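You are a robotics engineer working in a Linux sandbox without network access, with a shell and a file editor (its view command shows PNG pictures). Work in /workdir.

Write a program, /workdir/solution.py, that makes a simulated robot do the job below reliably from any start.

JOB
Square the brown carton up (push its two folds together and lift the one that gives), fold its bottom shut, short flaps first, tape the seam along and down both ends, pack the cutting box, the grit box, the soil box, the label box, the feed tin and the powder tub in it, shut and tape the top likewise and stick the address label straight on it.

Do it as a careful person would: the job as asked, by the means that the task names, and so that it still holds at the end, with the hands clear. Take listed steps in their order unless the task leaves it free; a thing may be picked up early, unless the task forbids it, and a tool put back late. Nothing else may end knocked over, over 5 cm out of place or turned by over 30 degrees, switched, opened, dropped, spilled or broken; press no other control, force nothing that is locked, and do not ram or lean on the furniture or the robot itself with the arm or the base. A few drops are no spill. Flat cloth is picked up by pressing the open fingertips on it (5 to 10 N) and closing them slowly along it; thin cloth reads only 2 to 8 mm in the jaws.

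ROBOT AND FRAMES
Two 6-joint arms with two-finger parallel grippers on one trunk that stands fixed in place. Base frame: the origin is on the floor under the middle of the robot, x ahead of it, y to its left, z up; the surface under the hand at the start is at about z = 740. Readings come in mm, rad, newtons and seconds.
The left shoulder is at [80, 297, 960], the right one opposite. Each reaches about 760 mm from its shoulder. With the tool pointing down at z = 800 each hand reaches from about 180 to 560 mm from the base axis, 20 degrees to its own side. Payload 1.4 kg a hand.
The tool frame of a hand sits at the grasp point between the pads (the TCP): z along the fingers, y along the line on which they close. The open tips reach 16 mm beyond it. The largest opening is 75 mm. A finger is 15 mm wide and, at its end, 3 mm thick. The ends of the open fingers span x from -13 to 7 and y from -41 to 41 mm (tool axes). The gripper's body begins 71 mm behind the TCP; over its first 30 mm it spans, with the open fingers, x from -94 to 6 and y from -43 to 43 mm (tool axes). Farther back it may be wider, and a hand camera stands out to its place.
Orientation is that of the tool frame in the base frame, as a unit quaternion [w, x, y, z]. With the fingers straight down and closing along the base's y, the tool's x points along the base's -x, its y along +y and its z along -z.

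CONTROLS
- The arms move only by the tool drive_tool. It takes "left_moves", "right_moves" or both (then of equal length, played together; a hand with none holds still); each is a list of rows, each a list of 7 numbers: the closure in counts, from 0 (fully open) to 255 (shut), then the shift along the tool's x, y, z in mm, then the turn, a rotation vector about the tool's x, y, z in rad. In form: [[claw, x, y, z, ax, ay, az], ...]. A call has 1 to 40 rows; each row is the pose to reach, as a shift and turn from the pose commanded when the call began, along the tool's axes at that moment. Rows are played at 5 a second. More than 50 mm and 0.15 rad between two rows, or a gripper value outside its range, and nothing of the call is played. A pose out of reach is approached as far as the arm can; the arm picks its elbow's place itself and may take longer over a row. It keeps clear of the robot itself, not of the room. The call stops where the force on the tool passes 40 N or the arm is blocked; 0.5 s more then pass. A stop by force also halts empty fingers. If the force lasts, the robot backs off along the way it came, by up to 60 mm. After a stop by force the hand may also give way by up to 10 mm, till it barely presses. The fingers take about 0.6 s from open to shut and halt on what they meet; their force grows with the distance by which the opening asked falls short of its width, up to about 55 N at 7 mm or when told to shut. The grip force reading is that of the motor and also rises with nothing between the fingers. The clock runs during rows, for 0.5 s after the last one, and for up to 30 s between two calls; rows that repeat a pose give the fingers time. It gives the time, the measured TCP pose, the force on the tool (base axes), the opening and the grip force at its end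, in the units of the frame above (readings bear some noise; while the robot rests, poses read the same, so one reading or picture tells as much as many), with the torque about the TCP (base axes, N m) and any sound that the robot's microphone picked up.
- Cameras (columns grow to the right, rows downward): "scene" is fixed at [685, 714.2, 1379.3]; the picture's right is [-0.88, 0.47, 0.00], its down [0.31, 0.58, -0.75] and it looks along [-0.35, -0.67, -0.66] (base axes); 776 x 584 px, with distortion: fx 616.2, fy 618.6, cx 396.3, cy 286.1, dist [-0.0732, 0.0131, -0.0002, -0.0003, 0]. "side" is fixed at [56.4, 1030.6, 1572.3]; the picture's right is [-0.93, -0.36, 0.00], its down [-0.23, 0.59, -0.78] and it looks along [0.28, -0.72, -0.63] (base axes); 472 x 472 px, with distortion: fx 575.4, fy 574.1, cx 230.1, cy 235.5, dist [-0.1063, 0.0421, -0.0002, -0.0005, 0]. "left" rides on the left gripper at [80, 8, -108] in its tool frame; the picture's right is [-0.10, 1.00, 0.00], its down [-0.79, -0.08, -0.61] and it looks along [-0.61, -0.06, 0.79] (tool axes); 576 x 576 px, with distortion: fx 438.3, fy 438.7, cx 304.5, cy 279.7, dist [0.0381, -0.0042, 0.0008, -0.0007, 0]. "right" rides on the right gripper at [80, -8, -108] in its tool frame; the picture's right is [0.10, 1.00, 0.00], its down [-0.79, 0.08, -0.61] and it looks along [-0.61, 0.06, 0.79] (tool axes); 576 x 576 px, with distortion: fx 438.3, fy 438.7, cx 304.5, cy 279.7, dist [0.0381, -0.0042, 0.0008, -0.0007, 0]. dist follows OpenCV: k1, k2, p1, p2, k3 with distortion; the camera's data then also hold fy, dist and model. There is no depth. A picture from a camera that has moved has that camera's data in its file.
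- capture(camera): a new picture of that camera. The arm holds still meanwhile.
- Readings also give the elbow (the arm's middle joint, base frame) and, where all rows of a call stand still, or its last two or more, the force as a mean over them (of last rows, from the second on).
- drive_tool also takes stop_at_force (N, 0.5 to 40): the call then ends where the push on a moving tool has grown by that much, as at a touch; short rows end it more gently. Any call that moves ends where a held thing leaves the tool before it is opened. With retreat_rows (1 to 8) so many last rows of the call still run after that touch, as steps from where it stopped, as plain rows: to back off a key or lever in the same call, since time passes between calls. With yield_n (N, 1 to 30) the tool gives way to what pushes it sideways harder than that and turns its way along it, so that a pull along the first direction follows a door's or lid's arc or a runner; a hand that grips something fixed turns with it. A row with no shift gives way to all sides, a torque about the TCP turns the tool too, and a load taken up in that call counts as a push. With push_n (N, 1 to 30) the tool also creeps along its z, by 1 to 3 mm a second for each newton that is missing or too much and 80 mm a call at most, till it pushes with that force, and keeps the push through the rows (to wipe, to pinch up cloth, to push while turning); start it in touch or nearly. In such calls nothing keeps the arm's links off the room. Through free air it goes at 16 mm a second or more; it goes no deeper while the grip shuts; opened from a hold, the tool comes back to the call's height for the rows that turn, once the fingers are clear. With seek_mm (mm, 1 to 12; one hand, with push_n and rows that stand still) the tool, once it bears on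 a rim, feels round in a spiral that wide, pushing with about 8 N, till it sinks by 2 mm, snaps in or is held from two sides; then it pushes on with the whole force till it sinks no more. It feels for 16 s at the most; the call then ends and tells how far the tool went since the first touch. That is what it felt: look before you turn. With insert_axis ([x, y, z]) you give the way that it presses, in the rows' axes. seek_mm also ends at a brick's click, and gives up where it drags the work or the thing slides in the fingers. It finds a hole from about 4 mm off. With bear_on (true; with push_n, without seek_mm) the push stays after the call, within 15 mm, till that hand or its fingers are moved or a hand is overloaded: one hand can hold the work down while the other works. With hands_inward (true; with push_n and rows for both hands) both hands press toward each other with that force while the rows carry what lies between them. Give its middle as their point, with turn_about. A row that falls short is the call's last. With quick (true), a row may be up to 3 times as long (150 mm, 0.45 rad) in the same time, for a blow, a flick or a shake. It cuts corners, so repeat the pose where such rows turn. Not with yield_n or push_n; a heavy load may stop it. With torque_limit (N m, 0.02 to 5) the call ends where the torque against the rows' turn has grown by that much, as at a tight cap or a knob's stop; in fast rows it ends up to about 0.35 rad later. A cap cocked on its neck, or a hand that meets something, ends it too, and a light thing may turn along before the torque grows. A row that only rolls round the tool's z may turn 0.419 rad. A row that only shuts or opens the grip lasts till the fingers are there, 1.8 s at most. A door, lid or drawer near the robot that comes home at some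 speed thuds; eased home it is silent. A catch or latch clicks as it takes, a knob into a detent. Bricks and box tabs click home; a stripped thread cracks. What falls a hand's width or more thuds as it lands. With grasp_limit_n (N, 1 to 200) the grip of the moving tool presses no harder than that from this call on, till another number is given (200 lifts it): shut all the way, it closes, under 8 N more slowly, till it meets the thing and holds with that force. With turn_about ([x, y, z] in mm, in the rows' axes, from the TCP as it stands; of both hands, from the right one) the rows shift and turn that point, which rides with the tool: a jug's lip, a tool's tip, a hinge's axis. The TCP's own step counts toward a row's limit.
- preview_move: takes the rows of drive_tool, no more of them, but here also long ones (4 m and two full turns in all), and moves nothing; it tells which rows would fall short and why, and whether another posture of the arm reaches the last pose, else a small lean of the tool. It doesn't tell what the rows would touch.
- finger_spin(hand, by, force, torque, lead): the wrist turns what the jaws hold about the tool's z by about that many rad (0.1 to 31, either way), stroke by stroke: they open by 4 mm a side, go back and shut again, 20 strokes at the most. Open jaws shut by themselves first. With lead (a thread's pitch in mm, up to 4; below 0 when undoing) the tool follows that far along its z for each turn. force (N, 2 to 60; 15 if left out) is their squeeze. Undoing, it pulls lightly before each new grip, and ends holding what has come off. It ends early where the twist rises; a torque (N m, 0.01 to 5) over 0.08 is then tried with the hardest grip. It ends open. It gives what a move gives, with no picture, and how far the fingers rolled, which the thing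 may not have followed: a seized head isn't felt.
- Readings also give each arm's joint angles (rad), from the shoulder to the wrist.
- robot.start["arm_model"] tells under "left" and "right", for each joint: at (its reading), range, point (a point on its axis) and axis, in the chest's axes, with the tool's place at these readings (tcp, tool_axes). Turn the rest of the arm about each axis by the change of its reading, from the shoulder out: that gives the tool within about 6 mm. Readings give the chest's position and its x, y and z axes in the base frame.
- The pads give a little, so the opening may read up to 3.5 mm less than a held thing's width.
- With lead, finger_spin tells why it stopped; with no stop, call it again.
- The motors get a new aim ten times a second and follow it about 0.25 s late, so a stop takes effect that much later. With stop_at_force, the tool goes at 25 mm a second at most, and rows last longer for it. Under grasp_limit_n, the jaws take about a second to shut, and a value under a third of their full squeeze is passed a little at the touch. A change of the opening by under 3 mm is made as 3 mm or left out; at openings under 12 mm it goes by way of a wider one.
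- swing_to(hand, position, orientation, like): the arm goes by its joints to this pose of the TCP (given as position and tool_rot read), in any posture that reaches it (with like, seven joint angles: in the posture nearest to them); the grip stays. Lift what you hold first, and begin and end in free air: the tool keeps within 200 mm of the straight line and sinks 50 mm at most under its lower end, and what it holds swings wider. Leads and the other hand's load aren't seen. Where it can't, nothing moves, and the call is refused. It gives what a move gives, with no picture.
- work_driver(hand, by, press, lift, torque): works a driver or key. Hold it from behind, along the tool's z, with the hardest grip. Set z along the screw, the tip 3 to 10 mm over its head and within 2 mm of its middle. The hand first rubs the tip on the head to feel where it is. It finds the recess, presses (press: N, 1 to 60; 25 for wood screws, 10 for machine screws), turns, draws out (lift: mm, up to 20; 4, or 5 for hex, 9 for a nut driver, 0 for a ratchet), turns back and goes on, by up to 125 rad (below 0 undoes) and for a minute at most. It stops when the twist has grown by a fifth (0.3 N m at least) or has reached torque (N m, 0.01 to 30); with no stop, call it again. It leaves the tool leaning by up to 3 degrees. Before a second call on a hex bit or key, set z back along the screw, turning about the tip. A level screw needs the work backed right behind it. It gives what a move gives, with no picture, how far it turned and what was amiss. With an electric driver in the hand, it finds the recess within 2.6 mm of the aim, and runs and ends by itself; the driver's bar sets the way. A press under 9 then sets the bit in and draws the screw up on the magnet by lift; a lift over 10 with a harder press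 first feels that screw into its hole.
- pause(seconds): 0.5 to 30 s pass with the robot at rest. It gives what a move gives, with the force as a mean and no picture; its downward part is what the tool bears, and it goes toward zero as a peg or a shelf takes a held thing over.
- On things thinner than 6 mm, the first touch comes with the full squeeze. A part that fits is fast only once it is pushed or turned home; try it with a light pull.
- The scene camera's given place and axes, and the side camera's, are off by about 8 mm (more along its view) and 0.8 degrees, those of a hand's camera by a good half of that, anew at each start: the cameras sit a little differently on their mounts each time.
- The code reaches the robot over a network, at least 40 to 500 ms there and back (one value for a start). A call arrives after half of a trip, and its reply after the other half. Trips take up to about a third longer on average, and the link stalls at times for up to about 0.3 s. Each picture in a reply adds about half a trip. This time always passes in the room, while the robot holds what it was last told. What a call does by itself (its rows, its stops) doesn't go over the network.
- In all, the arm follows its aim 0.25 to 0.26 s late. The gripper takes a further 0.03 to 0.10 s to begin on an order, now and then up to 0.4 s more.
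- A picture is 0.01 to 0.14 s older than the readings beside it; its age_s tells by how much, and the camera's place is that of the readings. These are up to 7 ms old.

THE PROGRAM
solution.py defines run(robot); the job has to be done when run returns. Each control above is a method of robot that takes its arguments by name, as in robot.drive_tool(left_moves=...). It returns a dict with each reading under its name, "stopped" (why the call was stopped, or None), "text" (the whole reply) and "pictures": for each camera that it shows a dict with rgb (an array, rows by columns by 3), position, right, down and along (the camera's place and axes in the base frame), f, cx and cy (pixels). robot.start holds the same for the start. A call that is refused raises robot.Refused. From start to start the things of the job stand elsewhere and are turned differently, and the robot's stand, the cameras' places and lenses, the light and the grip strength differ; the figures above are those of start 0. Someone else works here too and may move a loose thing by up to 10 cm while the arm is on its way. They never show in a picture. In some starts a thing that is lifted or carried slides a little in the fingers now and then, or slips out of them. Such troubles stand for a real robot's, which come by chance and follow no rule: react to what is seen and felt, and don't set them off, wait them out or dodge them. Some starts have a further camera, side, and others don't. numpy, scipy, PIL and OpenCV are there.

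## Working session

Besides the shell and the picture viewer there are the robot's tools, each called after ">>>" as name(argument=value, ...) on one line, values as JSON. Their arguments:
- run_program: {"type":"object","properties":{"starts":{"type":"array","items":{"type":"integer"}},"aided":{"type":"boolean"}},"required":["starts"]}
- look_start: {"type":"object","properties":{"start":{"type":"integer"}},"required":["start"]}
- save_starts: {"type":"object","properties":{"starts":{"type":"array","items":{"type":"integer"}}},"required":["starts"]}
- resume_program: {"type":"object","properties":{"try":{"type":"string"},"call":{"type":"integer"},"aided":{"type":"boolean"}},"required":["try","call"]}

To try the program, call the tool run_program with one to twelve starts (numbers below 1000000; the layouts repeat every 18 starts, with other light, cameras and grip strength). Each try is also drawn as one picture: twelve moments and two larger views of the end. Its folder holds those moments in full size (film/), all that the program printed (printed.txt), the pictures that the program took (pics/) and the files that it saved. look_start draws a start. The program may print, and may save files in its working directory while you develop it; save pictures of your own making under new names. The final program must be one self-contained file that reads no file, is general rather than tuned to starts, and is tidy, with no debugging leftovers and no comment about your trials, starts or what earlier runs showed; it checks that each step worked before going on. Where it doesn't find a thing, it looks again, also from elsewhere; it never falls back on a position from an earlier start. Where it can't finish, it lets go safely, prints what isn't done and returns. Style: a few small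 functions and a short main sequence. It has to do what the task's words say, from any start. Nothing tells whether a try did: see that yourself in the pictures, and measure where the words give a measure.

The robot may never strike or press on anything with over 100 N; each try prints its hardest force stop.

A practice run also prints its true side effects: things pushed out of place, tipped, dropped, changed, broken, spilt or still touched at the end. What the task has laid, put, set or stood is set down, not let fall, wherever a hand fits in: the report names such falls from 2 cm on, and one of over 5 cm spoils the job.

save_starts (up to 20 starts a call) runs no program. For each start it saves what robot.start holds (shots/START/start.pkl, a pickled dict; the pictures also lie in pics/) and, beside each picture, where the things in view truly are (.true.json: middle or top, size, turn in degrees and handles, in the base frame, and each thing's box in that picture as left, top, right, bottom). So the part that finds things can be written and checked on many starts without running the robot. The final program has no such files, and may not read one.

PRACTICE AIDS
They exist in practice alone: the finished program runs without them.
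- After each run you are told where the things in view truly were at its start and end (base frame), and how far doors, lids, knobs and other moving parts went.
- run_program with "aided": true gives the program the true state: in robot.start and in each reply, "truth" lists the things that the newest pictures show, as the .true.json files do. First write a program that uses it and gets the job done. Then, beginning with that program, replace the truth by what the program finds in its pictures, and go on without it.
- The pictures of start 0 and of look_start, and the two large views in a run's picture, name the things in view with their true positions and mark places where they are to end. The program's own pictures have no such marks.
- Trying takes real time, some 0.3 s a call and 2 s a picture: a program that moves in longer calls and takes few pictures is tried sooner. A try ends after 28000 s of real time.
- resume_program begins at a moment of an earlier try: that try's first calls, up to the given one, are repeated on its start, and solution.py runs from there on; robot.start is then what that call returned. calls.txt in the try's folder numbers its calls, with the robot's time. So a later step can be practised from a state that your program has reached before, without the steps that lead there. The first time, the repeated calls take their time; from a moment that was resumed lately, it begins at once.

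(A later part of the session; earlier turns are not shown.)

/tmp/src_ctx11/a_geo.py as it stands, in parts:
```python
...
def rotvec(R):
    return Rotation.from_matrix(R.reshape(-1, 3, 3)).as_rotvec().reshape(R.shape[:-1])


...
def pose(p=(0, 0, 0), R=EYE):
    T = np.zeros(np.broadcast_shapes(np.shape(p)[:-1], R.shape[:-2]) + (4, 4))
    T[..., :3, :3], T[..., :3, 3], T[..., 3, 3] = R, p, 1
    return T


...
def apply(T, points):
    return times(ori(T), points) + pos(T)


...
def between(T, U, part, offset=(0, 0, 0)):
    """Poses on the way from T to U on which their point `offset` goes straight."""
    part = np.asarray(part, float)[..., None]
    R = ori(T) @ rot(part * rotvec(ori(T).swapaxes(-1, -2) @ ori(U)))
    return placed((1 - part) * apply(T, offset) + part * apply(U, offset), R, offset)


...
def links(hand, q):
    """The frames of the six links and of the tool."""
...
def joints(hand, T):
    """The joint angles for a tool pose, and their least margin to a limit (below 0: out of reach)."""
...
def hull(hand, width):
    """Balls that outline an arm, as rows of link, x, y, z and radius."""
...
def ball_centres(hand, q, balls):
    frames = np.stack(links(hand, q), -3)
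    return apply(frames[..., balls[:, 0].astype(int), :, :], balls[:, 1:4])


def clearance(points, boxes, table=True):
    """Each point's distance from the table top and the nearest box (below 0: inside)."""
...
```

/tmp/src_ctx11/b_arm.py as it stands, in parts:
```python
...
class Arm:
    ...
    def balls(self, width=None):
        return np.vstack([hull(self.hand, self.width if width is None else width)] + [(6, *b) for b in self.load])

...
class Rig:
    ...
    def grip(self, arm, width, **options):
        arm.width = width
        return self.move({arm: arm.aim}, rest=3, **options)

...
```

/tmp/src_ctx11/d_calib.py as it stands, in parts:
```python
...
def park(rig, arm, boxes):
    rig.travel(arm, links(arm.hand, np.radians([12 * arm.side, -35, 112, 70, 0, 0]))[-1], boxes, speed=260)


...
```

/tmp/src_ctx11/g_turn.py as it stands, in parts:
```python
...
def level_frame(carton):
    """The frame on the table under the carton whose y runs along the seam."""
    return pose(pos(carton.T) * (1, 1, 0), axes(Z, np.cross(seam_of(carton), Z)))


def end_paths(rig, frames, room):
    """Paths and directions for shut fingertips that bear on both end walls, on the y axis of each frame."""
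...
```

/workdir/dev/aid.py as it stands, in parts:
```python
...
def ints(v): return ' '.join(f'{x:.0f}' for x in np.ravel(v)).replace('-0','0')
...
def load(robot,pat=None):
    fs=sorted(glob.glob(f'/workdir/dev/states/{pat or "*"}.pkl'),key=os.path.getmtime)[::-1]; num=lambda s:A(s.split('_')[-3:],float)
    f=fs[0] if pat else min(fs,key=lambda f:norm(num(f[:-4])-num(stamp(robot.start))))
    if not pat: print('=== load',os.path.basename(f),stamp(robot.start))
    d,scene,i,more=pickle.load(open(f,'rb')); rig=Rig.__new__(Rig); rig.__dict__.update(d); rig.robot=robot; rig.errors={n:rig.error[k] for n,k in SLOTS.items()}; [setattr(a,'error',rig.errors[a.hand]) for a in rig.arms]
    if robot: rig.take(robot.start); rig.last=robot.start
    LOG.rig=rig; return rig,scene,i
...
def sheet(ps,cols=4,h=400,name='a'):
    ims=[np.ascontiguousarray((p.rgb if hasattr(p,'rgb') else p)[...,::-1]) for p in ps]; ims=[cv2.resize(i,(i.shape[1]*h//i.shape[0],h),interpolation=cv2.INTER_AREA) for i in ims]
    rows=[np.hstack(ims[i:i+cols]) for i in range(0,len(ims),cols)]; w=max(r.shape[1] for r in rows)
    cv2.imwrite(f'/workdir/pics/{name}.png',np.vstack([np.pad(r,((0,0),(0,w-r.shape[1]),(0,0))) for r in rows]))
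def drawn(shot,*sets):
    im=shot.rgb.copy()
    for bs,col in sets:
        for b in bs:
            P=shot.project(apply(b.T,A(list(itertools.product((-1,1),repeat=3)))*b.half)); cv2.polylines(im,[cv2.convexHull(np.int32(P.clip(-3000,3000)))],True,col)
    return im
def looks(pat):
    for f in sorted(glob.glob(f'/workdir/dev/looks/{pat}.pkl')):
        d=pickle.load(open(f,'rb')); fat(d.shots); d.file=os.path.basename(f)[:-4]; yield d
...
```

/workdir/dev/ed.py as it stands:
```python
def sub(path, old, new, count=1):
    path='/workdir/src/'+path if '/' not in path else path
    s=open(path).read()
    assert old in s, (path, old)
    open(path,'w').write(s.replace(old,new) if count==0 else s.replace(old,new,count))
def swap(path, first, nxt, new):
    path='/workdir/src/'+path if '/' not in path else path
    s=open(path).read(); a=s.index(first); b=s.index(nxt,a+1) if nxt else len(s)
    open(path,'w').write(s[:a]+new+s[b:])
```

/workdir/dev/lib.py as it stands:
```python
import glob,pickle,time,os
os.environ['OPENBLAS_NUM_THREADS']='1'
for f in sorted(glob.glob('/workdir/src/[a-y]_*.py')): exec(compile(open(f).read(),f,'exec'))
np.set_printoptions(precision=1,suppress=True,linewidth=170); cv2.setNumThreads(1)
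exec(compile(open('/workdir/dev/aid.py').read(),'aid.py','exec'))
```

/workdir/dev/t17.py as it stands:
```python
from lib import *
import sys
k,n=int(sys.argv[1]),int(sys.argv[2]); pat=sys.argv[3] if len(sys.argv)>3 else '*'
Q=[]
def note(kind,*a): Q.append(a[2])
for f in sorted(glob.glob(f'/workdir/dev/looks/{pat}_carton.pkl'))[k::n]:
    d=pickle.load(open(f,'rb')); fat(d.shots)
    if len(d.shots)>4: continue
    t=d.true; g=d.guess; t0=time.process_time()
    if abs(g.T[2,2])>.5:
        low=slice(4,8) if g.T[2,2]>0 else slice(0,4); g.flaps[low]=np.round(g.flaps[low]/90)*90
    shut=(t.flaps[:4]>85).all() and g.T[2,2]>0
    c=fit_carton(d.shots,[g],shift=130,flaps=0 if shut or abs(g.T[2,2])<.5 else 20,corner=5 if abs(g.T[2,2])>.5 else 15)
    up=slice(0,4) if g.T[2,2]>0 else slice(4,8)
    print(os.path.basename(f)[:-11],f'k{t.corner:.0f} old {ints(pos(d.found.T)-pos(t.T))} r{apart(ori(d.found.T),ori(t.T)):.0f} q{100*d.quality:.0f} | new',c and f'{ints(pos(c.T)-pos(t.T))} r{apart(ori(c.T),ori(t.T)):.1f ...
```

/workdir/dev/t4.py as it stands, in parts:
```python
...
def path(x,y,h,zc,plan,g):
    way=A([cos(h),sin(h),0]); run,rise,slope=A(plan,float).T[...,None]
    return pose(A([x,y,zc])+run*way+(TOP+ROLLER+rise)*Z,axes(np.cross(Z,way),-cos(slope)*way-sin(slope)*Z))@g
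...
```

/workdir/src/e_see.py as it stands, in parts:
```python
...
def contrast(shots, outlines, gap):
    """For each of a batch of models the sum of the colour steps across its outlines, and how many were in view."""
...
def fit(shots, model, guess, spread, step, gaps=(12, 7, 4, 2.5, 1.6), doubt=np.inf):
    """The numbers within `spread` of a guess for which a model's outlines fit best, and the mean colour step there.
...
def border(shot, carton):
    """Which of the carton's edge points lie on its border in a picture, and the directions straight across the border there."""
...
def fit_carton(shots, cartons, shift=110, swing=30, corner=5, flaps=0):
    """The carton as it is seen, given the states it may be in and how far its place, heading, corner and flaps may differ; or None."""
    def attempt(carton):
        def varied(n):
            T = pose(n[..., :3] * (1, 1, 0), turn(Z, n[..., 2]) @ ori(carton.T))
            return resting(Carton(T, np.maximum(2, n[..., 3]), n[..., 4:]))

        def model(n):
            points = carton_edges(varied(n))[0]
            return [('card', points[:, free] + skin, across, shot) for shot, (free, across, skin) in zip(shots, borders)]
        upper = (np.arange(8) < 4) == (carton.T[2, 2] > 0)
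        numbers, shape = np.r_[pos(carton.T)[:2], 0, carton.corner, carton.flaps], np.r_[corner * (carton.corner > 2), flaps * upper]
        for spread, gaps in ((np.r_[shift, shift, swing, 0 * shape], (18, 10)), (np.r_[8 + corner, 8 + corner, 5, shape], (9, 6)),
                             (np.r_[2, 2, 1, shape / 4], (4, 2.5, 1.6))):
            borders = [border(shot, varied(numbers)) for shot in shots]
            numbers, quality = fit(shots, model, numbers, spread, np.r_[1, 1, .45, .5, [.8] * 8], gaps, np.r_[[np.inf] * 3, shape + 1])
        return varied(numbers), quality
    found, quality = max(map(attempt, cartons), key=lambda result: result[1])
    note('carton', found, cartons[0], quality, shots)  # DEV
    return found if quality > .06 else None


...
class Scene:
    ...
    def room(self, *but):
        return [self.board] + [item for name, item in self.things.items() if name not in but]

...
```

```bash
cd /workdir/dev; sed -i 's/^def note(kind,\*a): Q.append(a\[2\])/import lib; lib.note=lambda kind,*a: Q.append(a[2])/' t17.py; (python3 t17.py 0 2 > /tmp/a0 & python3 t17.py 1 2 > /tmp/a1; wait); sort /tmp/a0 /tmp/a1
```

```text
00-6850_0080 k2 old -1 0 -1 r0 q13 | new 0 -1 -1 r0.1 k0 f[0 0 0 0] q46 t0.7
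00-6850_0089 k2 old 1 0 -1 r0 q11 | new 1 0 -1 r0.3 k0 f[0 0 0 0] q42 t0.6
00-6850_0113 k84 old 2 -1 0 r1 q11 | new 2 -2 0 r0.8 k-1 f[0 0 0 0] q37 t0.7
00-6850_0125 k91 old 2 -1 0 r1 q10 | new 2 -1 0 r0.7 k-0 f[0 0 0 0] q39 t0.7
00-6850_0149 k88 old 2 2 0 r0 q11 | new 2 -6 0 r1.8 k1 f[3 -5 -9 4] q40 t1.7
00-6850_0169 k88 old 3 2 0 r0 q10 | new 2 -1 0 r0.5 k1 f[2 -1 -1 2] q47 t1.6
00-6850_0193 k88 old 11 -1 -18 r10 q3 | new 11 28 -18 r26.8 k7 f[-3 60 -49 83] q14 t1.3
01-5940_0113 k2 old 0 -2 -1 r0 q12 | new 0 -2 -1 r0.1 k0 f[0 0 0 0] q48 t0.7
01-5940_0122 k2 old 1 -2 -1 r0 q13 | new 1 -2 -1 r0.0 k0 f[0 0 0 0] q51 t0.7
01-5940_0145 k10 old 9 -85 68 r0 q4 | new 9 -85 68 r0.3 k70 f[0 0 0 0] q17 t0.7
01-5940_0203 k91 old 1 -4 0 r0 q12 | new 1 -2 0 r0.3 k0 f[0 0 0 0] q50 t0.7
02-4418_0078 k2 old -1 -1 -1 r0 q10 | new 0 -2 -1 r0.0 k0 f[0 0 0 0] q42 t0.7
02-4418_0104 k88 old 1 -2 0 r1 q8 | new 1 -1 0 r0.6 k0 f[0 0 0 0] q35 t0.7
02-4418_0127 k89 old 2 0 0 r0 q10 | new 1 -4 0 r0.4 k1 f[0 -1 0 2] q46 t1.7
02-4418_0148 k88 old 3 -2 0 r0 q9 | new 3 -1 0 r0.4 k1 f[13 0 -1 3] q42 t1.4
02-4418_0164 k92 old 7 -5 0 r2 q7 | new 2 -2 0 r0.1 k0 f[-5 0 -2 0] q48 t0.6
02-4418_0211 k88 old 34 10 0 r23 q3 | new 2 -1 0 r0.1 k0 f[-5 0 0 0] q43 t0.7
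03-515_0078 k2 old 0 -1 -1 r0 q14 | new 0 -1 -1 r0.1 k0 f[0 0 0 0] q51 t0.7
03-515_0087 k2 old 0 -1 -1 r0 q13 | new -1 -1 -1 r0.2 k0 f[0 0 0 0] q51 t0.7
03-515_0113 k88 old 0 0 0 r0 q11 | new 1 -2 0 r0.1 k-0 f[0 0 0 0] q45 t0.7
03-515_0137 k89 old 0 0 0 r0 q14 | new 0 1 0 r0.1 k1 f[-1 2 2 1] q52 t1.7
03-515_0158 k88 old -1 -1 0 r0 q13 | new 1 -1 0 r0.1 k0 f[-10 -1 -1 1] q51 t1.8
03-515_0174 k92 old 7 7 0 r7 q6 | new 0 -1 0 r0.1 k2 f[-5 0 -2 0] q31 t0.6
03-515_0175 k92 old 3 -1 0 r0 q8 | new 0 -1 0 r0.5 k2 f[-4 0 -2 0] q37 t0.6
03-515_0220 k88 old 34 7 0 r23 q4 | new 2 -2 0 r0.0 k1 f[-4 0 0 0] q51 t0.7
04-2274_0092 k2 old 1 -1 -1 r0 q13 | new 1 -1 -1 r0.1 k0 f[0 0 0 0] q47 t0.7
04-2274_0121 k88 old 2 -1 0 r1 q10 | new 2 -1 0 r0.1 k-0 f[0 0 0 0] q42 t0.7
04-2274_0145 k87 old 2 0 0 r0 q13 | new 3 0 0 r0.1 k0 f[0 0 1 0] q50 t1.8
04-2274_0166 k88 old 2 -1 0 r1 q13 | new 2 0 0 r0.1 k0 f[-28 0 2 0] q51 t1.6
04-2274_0182 k92 old 5 3 0 r3 q8 | new 2 0 0 r0.2 k0 f[-6 0 -3 0] q41 t0.6
04-2274_0228 k92 old 5 1 0 r4 q9 | new 2 -1 0 r0.7 k-0 f[-5 0 -1 0] q41 t0.7
04-2274_0252 k92 old -18 -48 -20 r90 q6 | new -16 -44 -36 r90.0 k-3 f[-1 4 7 -9] q32 t1.5
04-2274_0269 k92 old -36 -38 -20 r90 q4 | new -28 -24 -36 r89.9 k-1 f[-2 0 9 1] q29 t1.6
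05-1048_0096 k2 old 0 -1 -1 r0 q11 | new -1 -3 -1 r0.3 k0 f[0 0 0 0] q41 t0.7
05-1048_0105 k2 old 0 0 -1 r0 q12 | new -1 0 -1 r0.0 k0 f[0 0 0 0] q41 t0.7
05-1048_0114 k2 old 0 1 -1 r0 q11 | new -1 1 -1 r0.2 k0 f[0 0 0 0] q38 t0.7
05-1048_0123 k2 old 1 1 -1 r0 q11 | new -1 1 -1 r0.0 k0 f[0 0 0 0] q38 t0.7
05-1048_0151 k88 old -1 -3 0 r1 q10 | new -1 -1 0 r0.3 k-0 f[0 0 0 0] q35 t0.7
05-1048_0175 k86 old 2 0 0 r1 q10 | new 0 0 0 r0.2 k-0 f[1 -2 2 4] q46 t1.8
05-1048_0196 k88 old 1 0 0 r1 q11 | new 1 0 0 r0.1 k-0 f[3 -1 -4 1] q46 t1.7
05-1048_0212 k92 old -4 -8 0 r5 q9 | new 0 -1 0 r0.3 k-1 f[-3 0 -3 0] q41 t0.6
05-1048_0257 k92 old 6 -5 0 r0 q9 | new 1 -1 0 r0.1 k-0 f[-3 0 -3 0] q44 t0.7
05-1048_0278 k92 old -6 -4 13 r4 q7 | new 1 0 0 r0.1 k-0 f[0 2 2 0] q43 t1.6
05-1048_0302 k92 old -7 -3 13 r4 q7 | new 1 0 0 r0.2 k-0 f[1 2 2 1] q45 t1.7
05-1048_0326 k92 old -7 -2 13 r4 q7 | new 2 0 0 r0.0 k-1 f[1 2 1 1] q44 t1.5
05-1048_0351 k92 old -6 -4 13 r4 q7 | new 2 0 0 r0.1 k-0 f[1 2 2 2] q44 t1.4
05-1048_0376 k92 old -8 -1 13 r5 q7 | new 2 1 0 r0.2 k-1 f[0 1 2 0] q42 t1.4
05-1048_0399 k92 old -7 -2 13 r3 q6 | new 1 -1 0 r0.1 k-1 f[1 3 1 2] q40 t1.5
```

```bash
cd /workdir; python3 - <<'E'
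import sys; sys.path.insert(0,'dev')
from ed import *
sub('e_see.py','''        for spread, gaps in ((np.r_[shift, shift, swing, 0 * shape], (18, 10)), (np.r_[8 + corner, 8 + corner, 5, shape], (9, 6)),
                             (np.r_[2, 2, 1, shape / 4], (4, 2.5, 1.6))):
            borders = [border(shot, varied(numbers)) for shot in shots]
            numbers, quality = fit(shots, model, numbers, spread, np.r_[1, 1, .45, .5, [.8] * 8], gaps, np.r_[[np.inf] * 3, shape + 1])
        return varied(numbers), quality
''','''        for spread, gaps in ((np.r_[shift, shift, swing, 0 * shape], (18, 10)), (np.r_[5 + corner, 5 + corner, 4, shape], (9, 6)),
                             (np.r_[4, 4, 2, shape / 3], (5, 3.5)), (np.r_[2, 2, 1, shape / 6], (3, 2))):
            borders = [border(shot, varied(numbers)) for shot in shots]
            numbers = fit(shots, model, numbers, spread, np.r_[1, 1, .45, .5, [.8] * 8], gaps, np.r_[[np.inf] * 3, shape + 1])[0]
        total, seen = contrast(shots, model(numbers[None]), 4)
        return varied(numbers), total[0] / (seen[0] + 10)
''')
E
cd dev; (python3 t17.py 0 2 > /tmp/a0 & python3 t17.py 1 2 > /tmp/a1; wait); sort /tmp/a0 /tmp/a1 | sed 's/old.*new//' | paste - - 
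```

```text
00-6850_0080 k2  0 -1 -1 r0.0 k0 f[0 0 0 0] q79 t0.8	00-6850_0089 k2  1 -1 -1 r0.4 k0 f[0 0 0 0] q80 t0.8
00-6850_0113 k84  2 -2 0 r0.9 k-1 f[0 0 0 0] q64 t0.8	00-6850_0125 k91  2 -1 0 r0.7 k-0 f[0 0 0 0] q64 t0.8
00-6850_0149 k88  3 -1 0 r0.5 k-0 f[1 -3 -10 3] q64 t2.1	00-6850_0169 k88  3 -1 0 r0.6 k1 f[1 -1 -2 3] q77 t1.9
00-6850_0193 k88  11 28 -18 r26.5 k7 f[-12 76 -34 74] q26 t1.4	01-5940_0113 k2  0 -2 -1 r0.1 k0 f[0 0 0 0] q80 t0.8
01-5940_0122 k2  0 -2 -1 r0.0 k0 f[0 0 0 0] q84 t0.8	01-5940_0145 k10  10 -85 68 r0.5 k70 f[0 0 0 0] q29 t0.8
01-5940_0203 k91  1 -2 0 r0.2 k0 f[0 0 0 0] q79 t0.8	02-4418_0078 k2  0 -2 -1 r0.1 k0 f[0 0 0 0] q70 t0.8
02-4418_0104 k88  1 -2 0 r0.6 k0 f[0 0 0 0] q63 t0.8	02-4418_0127 k89  2 -3 0 r0.4 k1 f[3 -1 0 3] q65 t2.0
02-4418_0148 k88  3 -1 0 r0.3 k1 f[2 -1 0 3] q67 t1.6	02-4418_0164 k92  2 -2 0 r0.2 k0 f[-5 0 -2 0] q72 t0.6
02-4418_0211 k88  1 -1 0 r0.2 k0 f[-5 0 0 0] q66 t0.8	03-515_0078 k2  0 -1 -1 r0.0 k0 f[0 0 0 0] q83 t0.8
03-515_0087 k2  -1 -1 -1 r0.2 k0 f[0 0 0 0] q82 t0.8	03-515_0113 k88  1 -2 0 r0.3 k-0 f[0 0 0 0] q78 t0.8
03-515_0137 k89  1 0 0 r0.1 k0 f[1 1 1 1] q80 t1.9	03-515_0158 k88  1 -1 0 r0.3 k0 f[-11 -1 0 2] q79 t2.0
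03-515_0174 k92  0 -2 0 r0.1 k2 f[-5 0 -2 0] q55 t0.6	03-515_0175 k92  0 0 0 r0.3 k1 f[-4 0 -2 0] q60 t0.6
03-515_0220 k88  2 -2 0 r0.1 k1 f[-4 0 0 0] q77 t0.8	04-2274_0092 k2  1 -1 -1 r0.0 k0 f[0 0 0 0] q76 t0.8
04-2274_0121 k88  2 -1 0 r0.2 k0 f[0 0 0 0] q74 t0.8	04-2274_0145 k87  3 0 0 r0.2 k-0 f[1 0 1 1] q78 t2.0
04-2274_0166 k88  2 0 0 r0.1 k-0 f[11 0 1 1] q80 t1.9	04-2274_0182 k92  2 0 0 r0.3 k0 f[-6 0 -3 0] q68 t0.7
04-2274_0228 k92  1 -1 0 r0.5 k-0 f[-5 0 -1 0] q73 t0.8	04-2274_0252 k92  -16 -44 -36 r90.0 k-3 f[0 5 6 3] q59 t1.7
04-2274_0269 k92  -26 -22 -36 r89.9 k-0 f[-2 -1 9 3] q53 t1.7	05-1048_0096 k2  -1 -3 -1 r0.2 k0 f[0 0 0 0] q74 t0.8
05-1048_0105 k2  -1 -1 -1 r0.1 k0 f[0 0 0 0] q75 t0.8	05-1048_0114 k2  -1 1 -1 r0.1 k0 f[0 0 0 0] q68 t0.8
05-1048_0123 k2  -1 0 -1 r0.2 k0 f[0 0 0 0] q71 t0.8	05-1048_0151 k88  0 -2 0 r0.2 k-1 f[0 0 0 0] q65 t0.8
05-1048_0175 k86  0 0 0 r0.1 k-0 f[2 -1 3 4] q76 t1.9	05-1048_0196 k88  1 0 0 r0.1 k-0 f[-1 -1 -13 2] q77 t1.9
05-1048_0212 k92  0 -1 0 r0.1 k-0 f[-3 0 -3 0] q65 t0.6	05-1048_0257 k92  1 -1 0 r0.1 k0 f[-3 0 -3 0] q76 t0.8
05-1048_0278 k92  1 0 0 r0.1 k-0 f[1 3 2 0] q75 t1.7	05-1048_0302 k92  1 0 0 r0.1 k-0 f[1 3 1 2] q76 t1.9
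05-1048_0326 k92  2 0 0 r0.2 k-0 f[0 3 1 2] q77 t1.7	05-1048_0351 k92  1 0 0 r0.3 k0 f[1 3 1 1] q77 t1.7
05-1048_0376 k92  1 1 0 r0.3 k-0 f[0 2 2 0] q76 t1.7	05-1048_0399 k92  1 0 0 r0.1 k-1 f[1 3 2 3] q71 t1.8
```

```bash
cd /workdir; sed -i 's/return found if quality > .06 else None/return found if quality > .42 else None/' src/e_see.py; cat > dev/t16.py <<'E'
from lib import *
import sys
ims=[]
for pat,i in (('03-515_0174',2),('05-1048_0212',1),('05-1048_0212',2),('04-2274_0228',2),('04-2274_0228',3),('02-4418_0211',2),('02-4418_0211',3)):
  for d in looks(pat+'_carton'):
    s=d.shots[i]; ims.append(drawn(s,([PLATFORM,*COLUMNS],(255,0,0))))
sheet(ims,cols=4,h=400)
E
cd dev; python3 t16.py; grep -h "robot's body" log*.txt /workdir/runs/094*/printed.txt | head; cat > t18.py <<'E'
from lib import *
for q in ([-57,3,145,-26,21,-23],[-95,7,98,71,57,88]):
    F=links('left',np.radians(q)); print([ints(pos(f)) for f in F], ints(apply(F[-1],(80,8,-108))), ints(apply(F[-1],(-94,0,-80))))
rig,scene,i=load(None,'04-2274_4_*')
frames=between(level_frame(scene.carton), scene.spot, [0,0,0])
paths,ways=end_paths(rig,frames@pose(A([-66,-50,-30])[:,None]*X+(TABLE+A([108,150,196])[:,None])*Z),scene.room())
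for T in paths[rig.left]: 
    q=joints('left',T)[0]; F=links('left',q); print(ints(np.degrees(q)),[ints(pos(f)) for f in F[2:]], ints(apply(F[-1],(80,8,-108))), ints(apply(F[-1],(-94,0,-80))))
E
python3 t18.py
```

```text
['60 300 960', '71 283 960', '78 272 1224', '177 120 1048', '211 67 1008', '211 67 1008', '310 -6 889'] 194 61 872 300 21 1008
['60 300 960', '58 280 960', '55 248 1222', '33 -3 1217', '33 -8 1143', '33 -8 1143', '196 -25 1089'] 149 -17 1215 77 -20 1054
-62 16 148 -48 18 -20 ['105 217 1213', '163 109 993', '194 51 959', '194 51 959', '286 -43 848'] 183 40 823 274 -8 966
-59 5 147 -35 15 -18 ['82 264 1223', '169 121 1035', '203 64 1001', '203 64 1001', '295 -29 890'] 192 53 865 283 5 1008
-55 -6 144 -22 12 -17 ['56 305 1223', '176 135 1080', '214 81 1047', '214 81 1047', '306 -13 936'] 203 70 911 294 22 1054
```

View /workdir/pics/a.png

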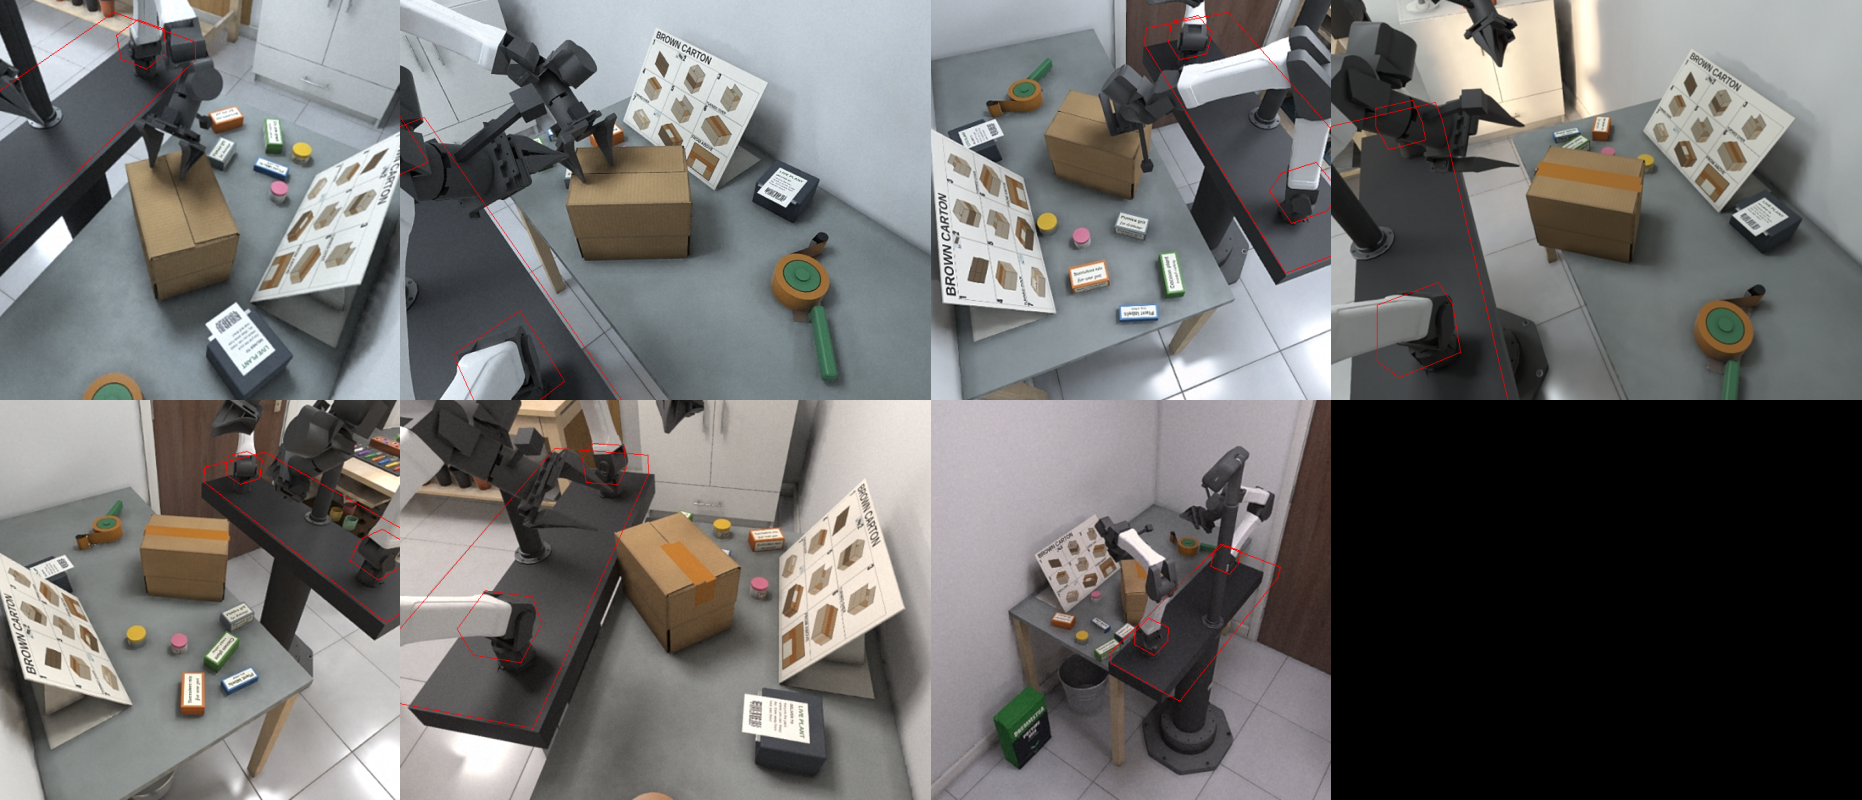

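```bash
cd /workdir; cat > dev/exp.py <<'E'
from lib import *
def run(robot):
    rig=Rig(robot); rig.truth={}
    park(rig,rig.right,[]); park(rig,rig.left,[])
    arm=rig.left; rnd=np.random.default_rng(1); balls=hull('left',0); rig.grip(arm,0); res=[]
    MAST=box(pose((-40,0,1200)),(50,50,700))
    for kind,B in (('p',PLATFORM),('m',MAST)):
      n=0
      while n<(170 if kind=='p' else 110):
        q=rnd.uniform(LOW+.15,HIGH-.15); q[0]=rnd.uniform(-1.9,0)
        C=ball_centres('left',q,balls); c=clearance(C,[B],False)-balls[:,4]; o=clearance(C,[*COLUMNS,PLATFORM if kind=='m' else MAST],False)-balls[:,4]
        if not(0<c.min()<(55 if kind=='p' else 110)) or o[2:].min()<c.min()+25 or C[:,2].min()<770 or (rig.room(arm,q,balls,[])[balls[:,0]>3]).min()<c.min()-1 and kind=='p': continue
        T=links('left',q)[-1]
        if np.abs(joints('left',T)[0]-q).max()>.01: continue
        q0=joints('left',arm.raw)[0]; mid=q.copy(); 
        path=np.linspace(q0,q,14)[1:]
        CC=ball_centres('left',path,balls); cc=(clearance(CC,[B],False)-balls[:,4]).min(1)
        if cc[:-1].min()<c.min() or kind=='m' and rig.room(arm,path,balls,[])[:,balls[:,0]>1].min()<25: continue
        rows=inv(arm.raw)@links('left',path)[-1]
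        try: t=robot.preview_move(left_moves=np.c_[np.full(len(rows),255),pos(rows),rotvec(ori(rows))].tolist())['text']
        except robot.Refused as e: continue
        n+=1; res.append((kind,q,c.min(),c.argmin(),t))
    pickle.dump(res,open('/workdir/dev/probe.pkl','wb'))
    for r in res[:3]: print(r[4][:300])
E
rm -f dev/log* pics/a.png
```

```text
(no output)
```

>>> run_program(starts=[4], aided=true)

```text
start 4: the program ran to its end; ended at 36 s after 285 calls; force stops 0; side effects: none; picture: runs/096_start4/film.png
truly, at the start (base frame, mm): brown carton middle [427.0, -56.0, 742.0], turned -83.0 degrees; cutting box middle [509.0, 241.0, 760.0], turned 22.0 degrees; brown carton inside top [383.0, -62.0, 828.0], turned -83.0 degrees; grit box middle [430.0, 145.0, 759.0], turned 157.0 degrees; soil box middle [635.0, 305.0, 760.0], turned -121.0 degrees; label box middle [516.0, 332.0, 752.0], turned -4.0 degrees; feed tin middle [683.0, 80.0, 759.0], turned 33.0 degrees; powder tub middle [594.0, 162.0, 760.0], turned 90.0 degrees; address label middle [814.0, -263.0, 815.0], turned -83.0 degrees; brown carton left bottom flap middle [333.0, -33.0, 749.0], turned to 0.0 degrees (shut 90.0, open 0.0); brown carton front bottom flap middle [334.0, -68.0, 742.0], turned to 0.0 degrees (shut 90.0, open 0.0); brown carton left wall middle [422.0, -21.0, 749.0], turned to 2.0 degrees (shut 90.0, open 0.0); brown carton back bottom flap middle [356.0, -237.0, 752.0], turned to 0.0 degrees (shut 90.0, open 0.0); brown carton right bottom flap middle [364.0, -271.0, 745.0], turned to -0.0 degrees (shut 90.0, open 0.0); brown carton back wall middle [449.0, -225.0, 752.0], turned to 178.0 degrees (shut 90.0, open 0.0); brown carton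 left top flap middle [512.0, -10.0, 749.0], turned to 0.0 degrees (shut 90.0, open 0.0)
truly, at the end (base frame, mm): brown carton middle [427.0, -56.0, 742.0], turned -83.0 degrees; cutting box middle [509.0, 241.0, 760.0], turned 22.0 degrees; brown carton inside top [383.0, -62.0, 828.0], turned -83.0 degrees; grit box middle [430.0, 145.0, 759.0], turned 157.0 degrees; soil box middle [635.0, 305.0, 760.0], turned -121.0 degrees; label box middle [516.0, 332.0, 752.0], turned -4.0 degrees; feed tin middle [683.0, 80.0, 759.0], turned 33.0 degrees; powder tub middle [594.0, 162.0, 760.0], turned 90.0 degrees; address label middle [814.0, -263.0, 815.0], turned -83.0 degrees; brown carton back bottom flap middle [356.0, -237.0, 752.0], turned to 0.0 degrees (shut 90.0, open 0.0); brown carton right bottom flap middle [364.0, -271.0, 745.0], turned to -0.0 degrees (shut 90.0, open 0.0); brown carton right wall middle [454.0, -260.0, 745.0], turned to 2.0 degrees (shut 90.0, open 0.0); brown carton back wall middle [449.0, -225.0, 752.0], turned to 178.0 degrees (shut 90.0, open 0.0); brown carton front bottom flap middle [334.0, -68.0, 742.0], turned to 0.0 degrees (shut 90.0, open 0.0)
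truly, parts that move: brown carton left bottom flap turns from 90 (shut) to 0 (open) degrees: 0 at the start, 0 to 0 on the way, 0 at the end; brown carton front bottom flap turns from 90 (shut) to 0 (open) degrees: 0 at the start, 0 to 0 on the way, 0 at the end; brown carton left wall turns from 90 (shut) to 0 (open) degrees: 2 at the start, 2 to 2 on the way, 2 at the end; brown carton back bottom flap turns from 90 (shut) to 0 (open) degrees: 0 at the start, 0 to 0 on the way, 0 at the end; brown carton right bottom flap turns from 90 (shut) to 0 (open) degrees: -0 at the start, -0 to -0 on the way, -0 at the end; brown carton back wall turns from 90 (shut) to 0 (open) degrees: 178 at the start, 178 to 178 on the way, 178 at the end; brown carton left top flap turns from 90 (shut) to 0 (open) degrees: 0 at the start, 0 to 0 on the way, 0 at the end; brown carton front top flap turns from 90 (shut) to 0 (open) degrees: 0 at the start, 0 to 0 on the way, 0 at the end
```

```bash
cd /workdir; cat dev/log*.txt | cut -c1-330; cat > dev/t18.py <<'E'
from lib import *
res=pickle.load(open('probe.pkl','rb')); balls=hull('left',0)
for kind in 'pm':
    by={}
    for k,q,c,i,t in res:
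        if k==kind:
            name='cam' if balls[i,4]==21 else f'link{balls[i,0]:.0f}' if balls[i,0]<6 else 'finger' if balls[i,3]>-60 else 'body'
            by.setdefault(name,[]).append((round(c),'!' if "robot's body" in t else '?' if 'short' in t and 'no row' not in t.lower() else ''))
    for n,v in by.items(): print(kind,n,' '.join(f'{c}{m}' for c,m in sorted(v)))
E
cd dev; python3 t18.py
```

```text
every row is in reach
every row is in reach
every row is in reach
p link1 2 3 12 15? 16 19 22 22 23 23 23 23 25 25 26 26 26 26? 27 27 29 29 29 30 31 31 31 31 32 33 33 33 33 33 34 34 34? 35 35 36 36 38 40 41 42 43 43 43 43 43 43 43 43? 44 45 45 45 45 45 45 46 46 47 47 48 48 48 49 50 50 51 51 51 51 52 52 52 52 52 53 53 54 54 54 54 54 54? 55 55
p cam 3 3! 5 6 12 15 15 17 18 23 23 24 25 26 28 28 29 31 38 38 40 40 41 42 42 44 45 47 47 51 52 53
p finger 3! 11 12 12! 18 18 18 21 31 36 37 37 43 49
p body 4 5? 6 8! 12 19 24 26 27 31 33 34 36 36 38 39 40 45 48 48 53
p link4 0! 1 23 23 29 32 37 52
p link2 6 9 41 45 52 55
m link2 3 16! 21 24 44 57 65 72 85 89 89 91 92 93 95 96 99 105 108?
m finger 11 12 15 16 26 30 32 33 33? 51 56 58 61? 64 66 74 78 82 82 93 93 95 105 106
m cam 5 10 28 39 44? 45 51 52 55 55 61 68 71 84 84 85 85 88 91 91 93 96 98 101 104
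m link3 5 13 15 18 21 22 41 45 49 63 67 104
m body 11 28! 40 43 48 48! 49 51 63 65 70 72 78 78! 79 80 85! 86 87 87 91! 93 95 99 103 107
m link4 4! 15 33 73
```

```bash
cd /workdir; cat > dev/t18.py <<'E'
from lib import *
res=pickle.load(open('probe.pkl','rb')); balls=hull('left',0)
for k,q,c,i,t in res:
    if 'every row' not in t and 'body' in t: F=links('left',q); print(k,round(c),ints(np.degrees(q)),'| ball',ints(balls[i]),'at',ints(ball_centres('left',q,balls)[i]),'| tcp',ints(pos(F[-1])),'wrist',ints(pos(F[4])),t[:60])
E
cd dev; python3 t18.py; cat > /workdir/dev/exp.py <<'E'
from lib import *
def run(robot):
    rig,scene,i=load(robot); arm=rig.left
    frames=between(level_frame(scene.carton), scene.spot, [0,0,0])
    def tell(q):
        path=np.linspace(joints('left',arm.raw)[0],np.radians(q),14)[1:]; rows=inv(arm.raw)@links('left',path)[-1]
        t=robot.preview_move(left_moves=np.c_[np.full(len(rows),255),pos(rows),rotvec(ori(rows))].tolist())['text']
        balls=hull('left',0); C=ball_centres('left',np.radians(q),balls); c=clearance(C,[PLATFORM],False)-balls[:,4]
        print(q,round(c.min()),ints(C[c.argmin()]),t[:130])
    for q in ([-57,3,145,-26,21,-23],[-62,16,148,-48,18,-20],[-59,5,147,-35,15,-18],[-57,3,145,-26,21,-60],[-57,3,145,-26,21,30],[-50,3,145,-26,21,-23],[-57,3,145,-36,21,-23],[-57,3,145,-16,21,-23],[-57,3,145,-26,11,-23],[-57,3,145,-26,31,-23],[-57,3,150,-26,21,-23],[-57,8,145,-26,21,-23]): tell(q)
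    print(ints(np.degrees(joints('right',rig.right.raw)[0])),ints(pos(rig.right.raw)))
E
rm -f /workdir/dev/log*
```

```text
p 12 -56 40 91 59 -30 -31 | ball 6 3 -3 0 3 at 160 -41 849 | tcp 164 -40 847 wrist 282 -34 971 left hand would fall short: row 13 (row 13: the arm would me
p 0 -53 62 133 71 75 26 | ball 4 0 0 0 34 at 164 161 828 | tcp 280 282 866 wrist 164 161 828 left hand would fall short: row 12, 13 (row 12: the arm woul
p 8 -51 37 107 68 -40 93 | ball 6 -85 -22 -66 9 at 167 18 915 | tcp 163 57 812 wrist 271 42 946 left hand would fall short: row 13 (row 13: the arm would me
p 3 -54 36 113 35 -58 35 | ball 6 -6 -12 -52 12 at 165 0 856 | tcp 134 -22 817 wrist 263 18 923 left hand would fall short: row 12, 13 (row 12: the arm woul
p 3 -51 40 132 -48 -28 -66 | ball 6 80 8 -108 21 at 158 -22 838 | tcp 247 -114 798 wrist 275 32 885 left hand would fall short: row 13 (row 13: the arm would me
m 28 -91 29 36 -66 4 -40 | ball 6 -4 -33 -80 10 at 6 -57 1509 | tcp 33 -82 1587 wrist 51 -49 1419 left hand would fall short: row 12, 13 (row 12: the arm woul
m 91 -60 -10 97 -55 -65 48 | ball 6 -85 -22 -66 9 at 85 33 1366 | tcp 104 -55 1428 wrist 185 80 1358 left hand would fall short: row 13 (row 13: the arm would me
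m 85 -71 2 100 -54 -56 56 | ball 6 -85 -22 -66 9 at 72 -61 1298 | tcp 97 -156 1347 wrist 171 -15 1282 left hand would fall short: row 13 (row 13: the arm would me
m 16 -96 12 47 -53 28 85 | ball 2 245 0 60 38 at 35 47 1395 | tcp 149 10 1593 wrist 34 39 1469 left hand would fall short: row 13 (row 13: the arm would me
m 4 -99 17 31 -31 55 68 | ball 4 0 0 0 34 at 19 41 1491 | tcp 172 -18 1544 wrist 19 41 1491 left hand would fall short: row 12, 13 (row 12: the arm woul
m 48 -76 1 91 -43 -57 89 | ball 6 -85 22 -66 9 at 38 -46 1352 | tcp 52 -142 1404 wrist 141 -20 1322 left hand would fall short: row 12 (row 12: the arm would me
m 78 -65 5 34 6 -40 109 | ball 6 -85 22 -66 9 at 70 45 1541 | tcp 123 -9 1620 wrist 148 113 1502 left hand would fall short: row 13 (row 13: the arm would me
```

>>> resume_program(try="094_start4", call=229, aided=true)

```text
start 4: the program ran to its end; ended at 437 s after 12 calls; force stops 0; side effects: none; picture: runs/097_start4/film.png
truly, at the start (base frame, mm): brown carton middle [427.0, -56.0, 742.0], turned -83.0 degrees; cutting box middle [509.0, 241.0, 760.0], turned 22.0 degrees; brown carton inside top [383.0, -62.0, 828.0], turned -83.0 degrees; grit box middle [430.0, 145.0, 759.0], turned 157.0 degrees; soil box middle [635.0, 305.0, 760.0], turned -121.0 degrees; label box middle [516.0, 332.0, 752.0], turned -4.0 degrees; feed tin middle [683.0, 80.0, 759.0], turned 33.0 degrees; powder tub middle [594.0, 162.0, 760.0], turned 90.0 degrees; address label middle [814.0, -263.0, 815.0], turned -83.0 degrees; brown carton left bottom flap middle [333.0, -33.0, 749.0], turned to 0.0 degrees (shut 90.0, open 0.0); brown carton front bottom flap middle [334.0, -68.0, 742.0], turned to 0.0 degrees (shut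 90.0, open 0.0); brown carton left wall middle [422.0, -21.0, 749.0], turned to 2.0 degrees (shut 90.0, open 0.0); brown carton back bottom flap middle [356.0, -237.0, 752.0], turned to 0.0 degrees (shut 90.0, open 0.0); brown carton right bottom flap middle [364.0, -271.0, 745.0], turned to -0.0 degrees (shut 90.0, open 0.0); brown carton back wall middle [449.0, -225.0, 752.0], turned to 178.0 degrees (shut 90.0, open 0.0); brown carton left top flap middle [512.0, -10.0, 749.0], turned to 0.0 degrees (shut 90.0, open 0.0)
truly, at the end (base frame, mm): brown carton middle [388.0, -138.0, 876.0], turned -38.0 degrees; cutting box middle [509.0, 241.0, 760.0], turned 22.0 degrees; brown carton inside top [441.0, -70.0, 921.0], turned -38.0 degrees; grit box middle [402.0, 160.0, 759.0], turned -180.0 degrees; soil box middle [635.0, 305.0, 760.0], turned -121.0 degrees; label box middle [516.0, 332.0, 752.0], turned -4.0 degrees; feed tin middle [683.0, 80.0, 759.0], turned 33.0 degrees; powder tub middle [594.0, 162.0, 760.0], turned 90.0 degrees; address label middle [814.0, -263.0, 815.0], turned -83.0 degrees; brown carton left bottom flap middle [377.0, -18.0, 922.0], turned to 91.2 degrees (shut 90.0, open 0.0); brown carton front bottom flap middle [414.0, -104.0, 927.0], turned to 90.4 degrees (shut 90.0, open 0.0); brown carton left wall middle [342.0, 7.0, 876.0], turned to 92.1 degrees (shut 90.0, open 0.0); brown carton back bottom flap middle [463.0, -32.0, 927.0], turned to 90.3 degrees (shut 90.0, open 0.0); brown carton right bottom flap middle [500.0, -118.0, 919.0], turned to 95.4 degrees (shut 90.0, open 0.0); brown carton back wall middle [489.0, 3.0, 876.0], turned to 87.9 degrees (shut 90.0, open 0.0); brown carton left top flap middle [342.0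, 7.0, 787.0], turned to -0.0 degrees (shut 90.0, open 0.0)
truly, parts that move: brown carton left bottom flap turns from 90 (shut) to 0 (open) degrees: 0 at the start, 0 to 150.9 on the way, 91.2 at the end; brown carton front bottom flap turns from 90 (shut) to 0 (open) degrees: 0 at the start, -4 to 90.4 on the way, 90.4 at the end; brown carton left wall turns from 90 (shut) to 0 (open) degrees: 2 at the start, 2 to 99.2 on the way, 92.1 at the end; brown carton back bottom flap turns from 90 (shut) to 0 (open) degrees: 0 at the start, -1.6 to 90.4 on the way, 90.3 at the end; brown carton right bottom flap turns from 90 (shut) to 0 (open) degrees: -0 at the start, -0 to 159.7 on the way, 95.4 at the end; brown carton back wall turns from 90 (shut) to 0 (open) degrees: 178 at the start, 45 to 178 on the way, 87.9 at the end; brown carton left top flap turns from 90 (shut) to 0 (open) degrees: 0 at the start, 0 to 0 on the way, -0 at the end; brown carton right wall turns from 90 (shut) to 0 (open) degrees: 2 at the start, 2 to 135 on the way, 92.1 at the end
```

```bash
cd /workdir; cat dev/log*.txt | cut -c1-330
```

```text
=== load 04-2274_4_229_435.90_312.2_281.3.pkl 435.90_312.1_281.4
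[-57, 3, 145, -26, 21, -23] 23 194 61 872 every row is in reach
[-62, 16, 148, -48, 18, -20] 27 184 35 826 left hand would fall short: row 13 (row 13: the arm would meet the robot's body; short by 13.0 mm and 0.087 rad; no clear posture 
[-59, 5, 147, -35, 15, -18] 20 191 53 865 every row is in reach
[-57, 3, 145, -26, 21, -60] -1 170 -8 902 every row is in reach
[-57, 3, 145, -26, 21, 30] 73 211 67 1008 every row is in reach
[-50, 3, 145, -26, 21, -23] 52 223 79 872 every row is in reach
[-57, 3, 145, -36, 21, -23] 40 211 36 885 every row is in reach
[-57, 3, 145, -16, 21, -23] 6 177 87 865 every row is in reach
[-57, 3, 145, -26, 11, -23] 12 183 57 875 every row is in reach
[-57, 3, 145, -26, 31, -23] 35 206 66 871 every row is in reach
[-57, 3, 150, -26, 21, -23] 7 177 87 853 left hand would fall short: row 13 (row 13: the arm would meet the robot's body; short by 11.0 mm and 0.087 rad; no clear posture 
[-57, 8, 145, -26, 21, -23] 20 190 68 851 every row is in reach
55 -33 107 70 -29 -90 280 -194 1148
```

```bash
cd /workdir; cat > dev/t18.py <<'E'
from lib import *
res=pickle.load(open('probe.pkl','rb')); balls=hull('left',0)
for k,q,c,i,t in sorted(res,key=lambda r:ball_centres('left',r[1],balls)[r[3]][2]):
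    if k=='p' and c<27 and balls[i,0]>1: print('!' if 'body' in t else ' ',round(c),'r',ints(balls[i,[0,4]]),'at',ints(ball_centres('left',q,balls)[i]),'q',ints(np.degrees(q)))
E
cd dev; python3 t18.py; grep -o '"arm_model.*' /workdir/start0/* 2>/dev/null | head -1 | cut -c1-100; python3 -c "
import pickle;d=pickle.load(open('/workdir/shots/0/start.pkl','rb'));print([k for k in d])"
```

```text
! 0 r 4 34 at 164 161 828 q -53 62 133 71 75 26
! 3 r 6 21 at 158 -22 838 q -51 40 132 -48 -28 -66
! 12 r 6 3 at 160 -41 849 q -56 40 91 59 -30 -31
! 3 r 6 12 at 165 0 856 q -54 36 113 35 -58 35
  5 r 6 10 at 165 -353 864 q -77 79 36 0 1 78
  19 r 6 9 at 178 -40 867 q -55 32 137 -49 -49 105
  12 r 6 2 at 164 217 869 q -32 0 132 71 10 -77
  12 r 6 10 at 172 201 881 q -32 -3 151 38 15 73
  15 r 6 21 at 186 267 899 q -11 18 130 63 -65 55
  1 r 4 34 at 185 47 901 q -64 27 138 -2 34 78
  5 r 6 21 at 176 -37 911 q -50 39 118 -5 -40 -80
  24 r 6 10 at 184 31 912 q -63 -2 158 -30 22 73
  23 r 6 21 at 194 116 914 q -49 -28 158 -9 44 -47
  11 r 6 2 at 162 245 914 q -49 3 126 79 5 33
! 8 r 6 9 at 167 18 915 q -51 37 107 68 -40 93
  9 r 2 38 at 197 275 926 q -10 35 166 -50 -61 -102
  6 r 2 38 at 193 -123 930 q -73 77 61 -71 8 46
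  25 r 6 21 at 195 -66 931 q -60 27 98 16 7 -38
  6 r 6 21 at 175 100 932 q -40 19 144 -74 -77 -64
  21 r 6 8 at 176 -168 932 q -74 46 58 66 10 -54
  6 r 6 9 at 159 159 932 q -33 -22 152 52 -60 -38
  4 r 6 10 at 155 -130 933 q -87 38 92 18 73 15
  18 r 6 3 at 166 -112 934 q -75 2 130 1 -10 87
  23 r 4 34 at 205 -196 934 q -74 69 45 64 23 32
  12 r 6 21 at 179 8 936 q -65 -4 159 -77 -12 -5
  18 r 6 2 at 138 -183 939 q -79 38 60 66 -19 74
  18 r 6 2 at 69 40 940 q -64 -34 148 28 -23 -60
  26 r 6 9 at 177 138 943 q -32 1 136 72 -67 -84
  18 r 6 21 at 181 27 944 q -82 -6 147 -37 6 33
  3 r 6 21 at 132 140 944 q -51 -39 149 48 46 -88
  23 r 6 21 at 183 211 949 q -26 -32 142 51 51 -72
  26 r 6 21 at 184 59 952 q -44 11 126 -2 -42 -34
  27 r 6 10 at 168 138 952 q -66 -23 147 47 50 37
  23 r 4 34 at 196 155 953 q -47 12 143 51 43 40
  15 r 6 21 at 117 52 956 q -50 10 149 -61 -50 -68
  17 r 6 21 at 116 70 958 q -54 -39 164 -7 20 -73
  24 r 6 21 at 171 159 960 q -25 26 150 -28 -78 -74
['stopped', 'text', 'clock', 'left_position', 'left_tool_rot', 'left_ft_force', 'left_ft_torque', 'left_width', 'left_grasp_force', 'left_joint angles', 'left_elbow', 'right_position', 'right_tool_rot', 'right_ft_force', 'right_ft_torque', 'right_width', 'right_grasp_force', 'right_joint angles', 'right_elbow', 'chest position', 'chest axes', 'pictures', 'arm_model']
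```

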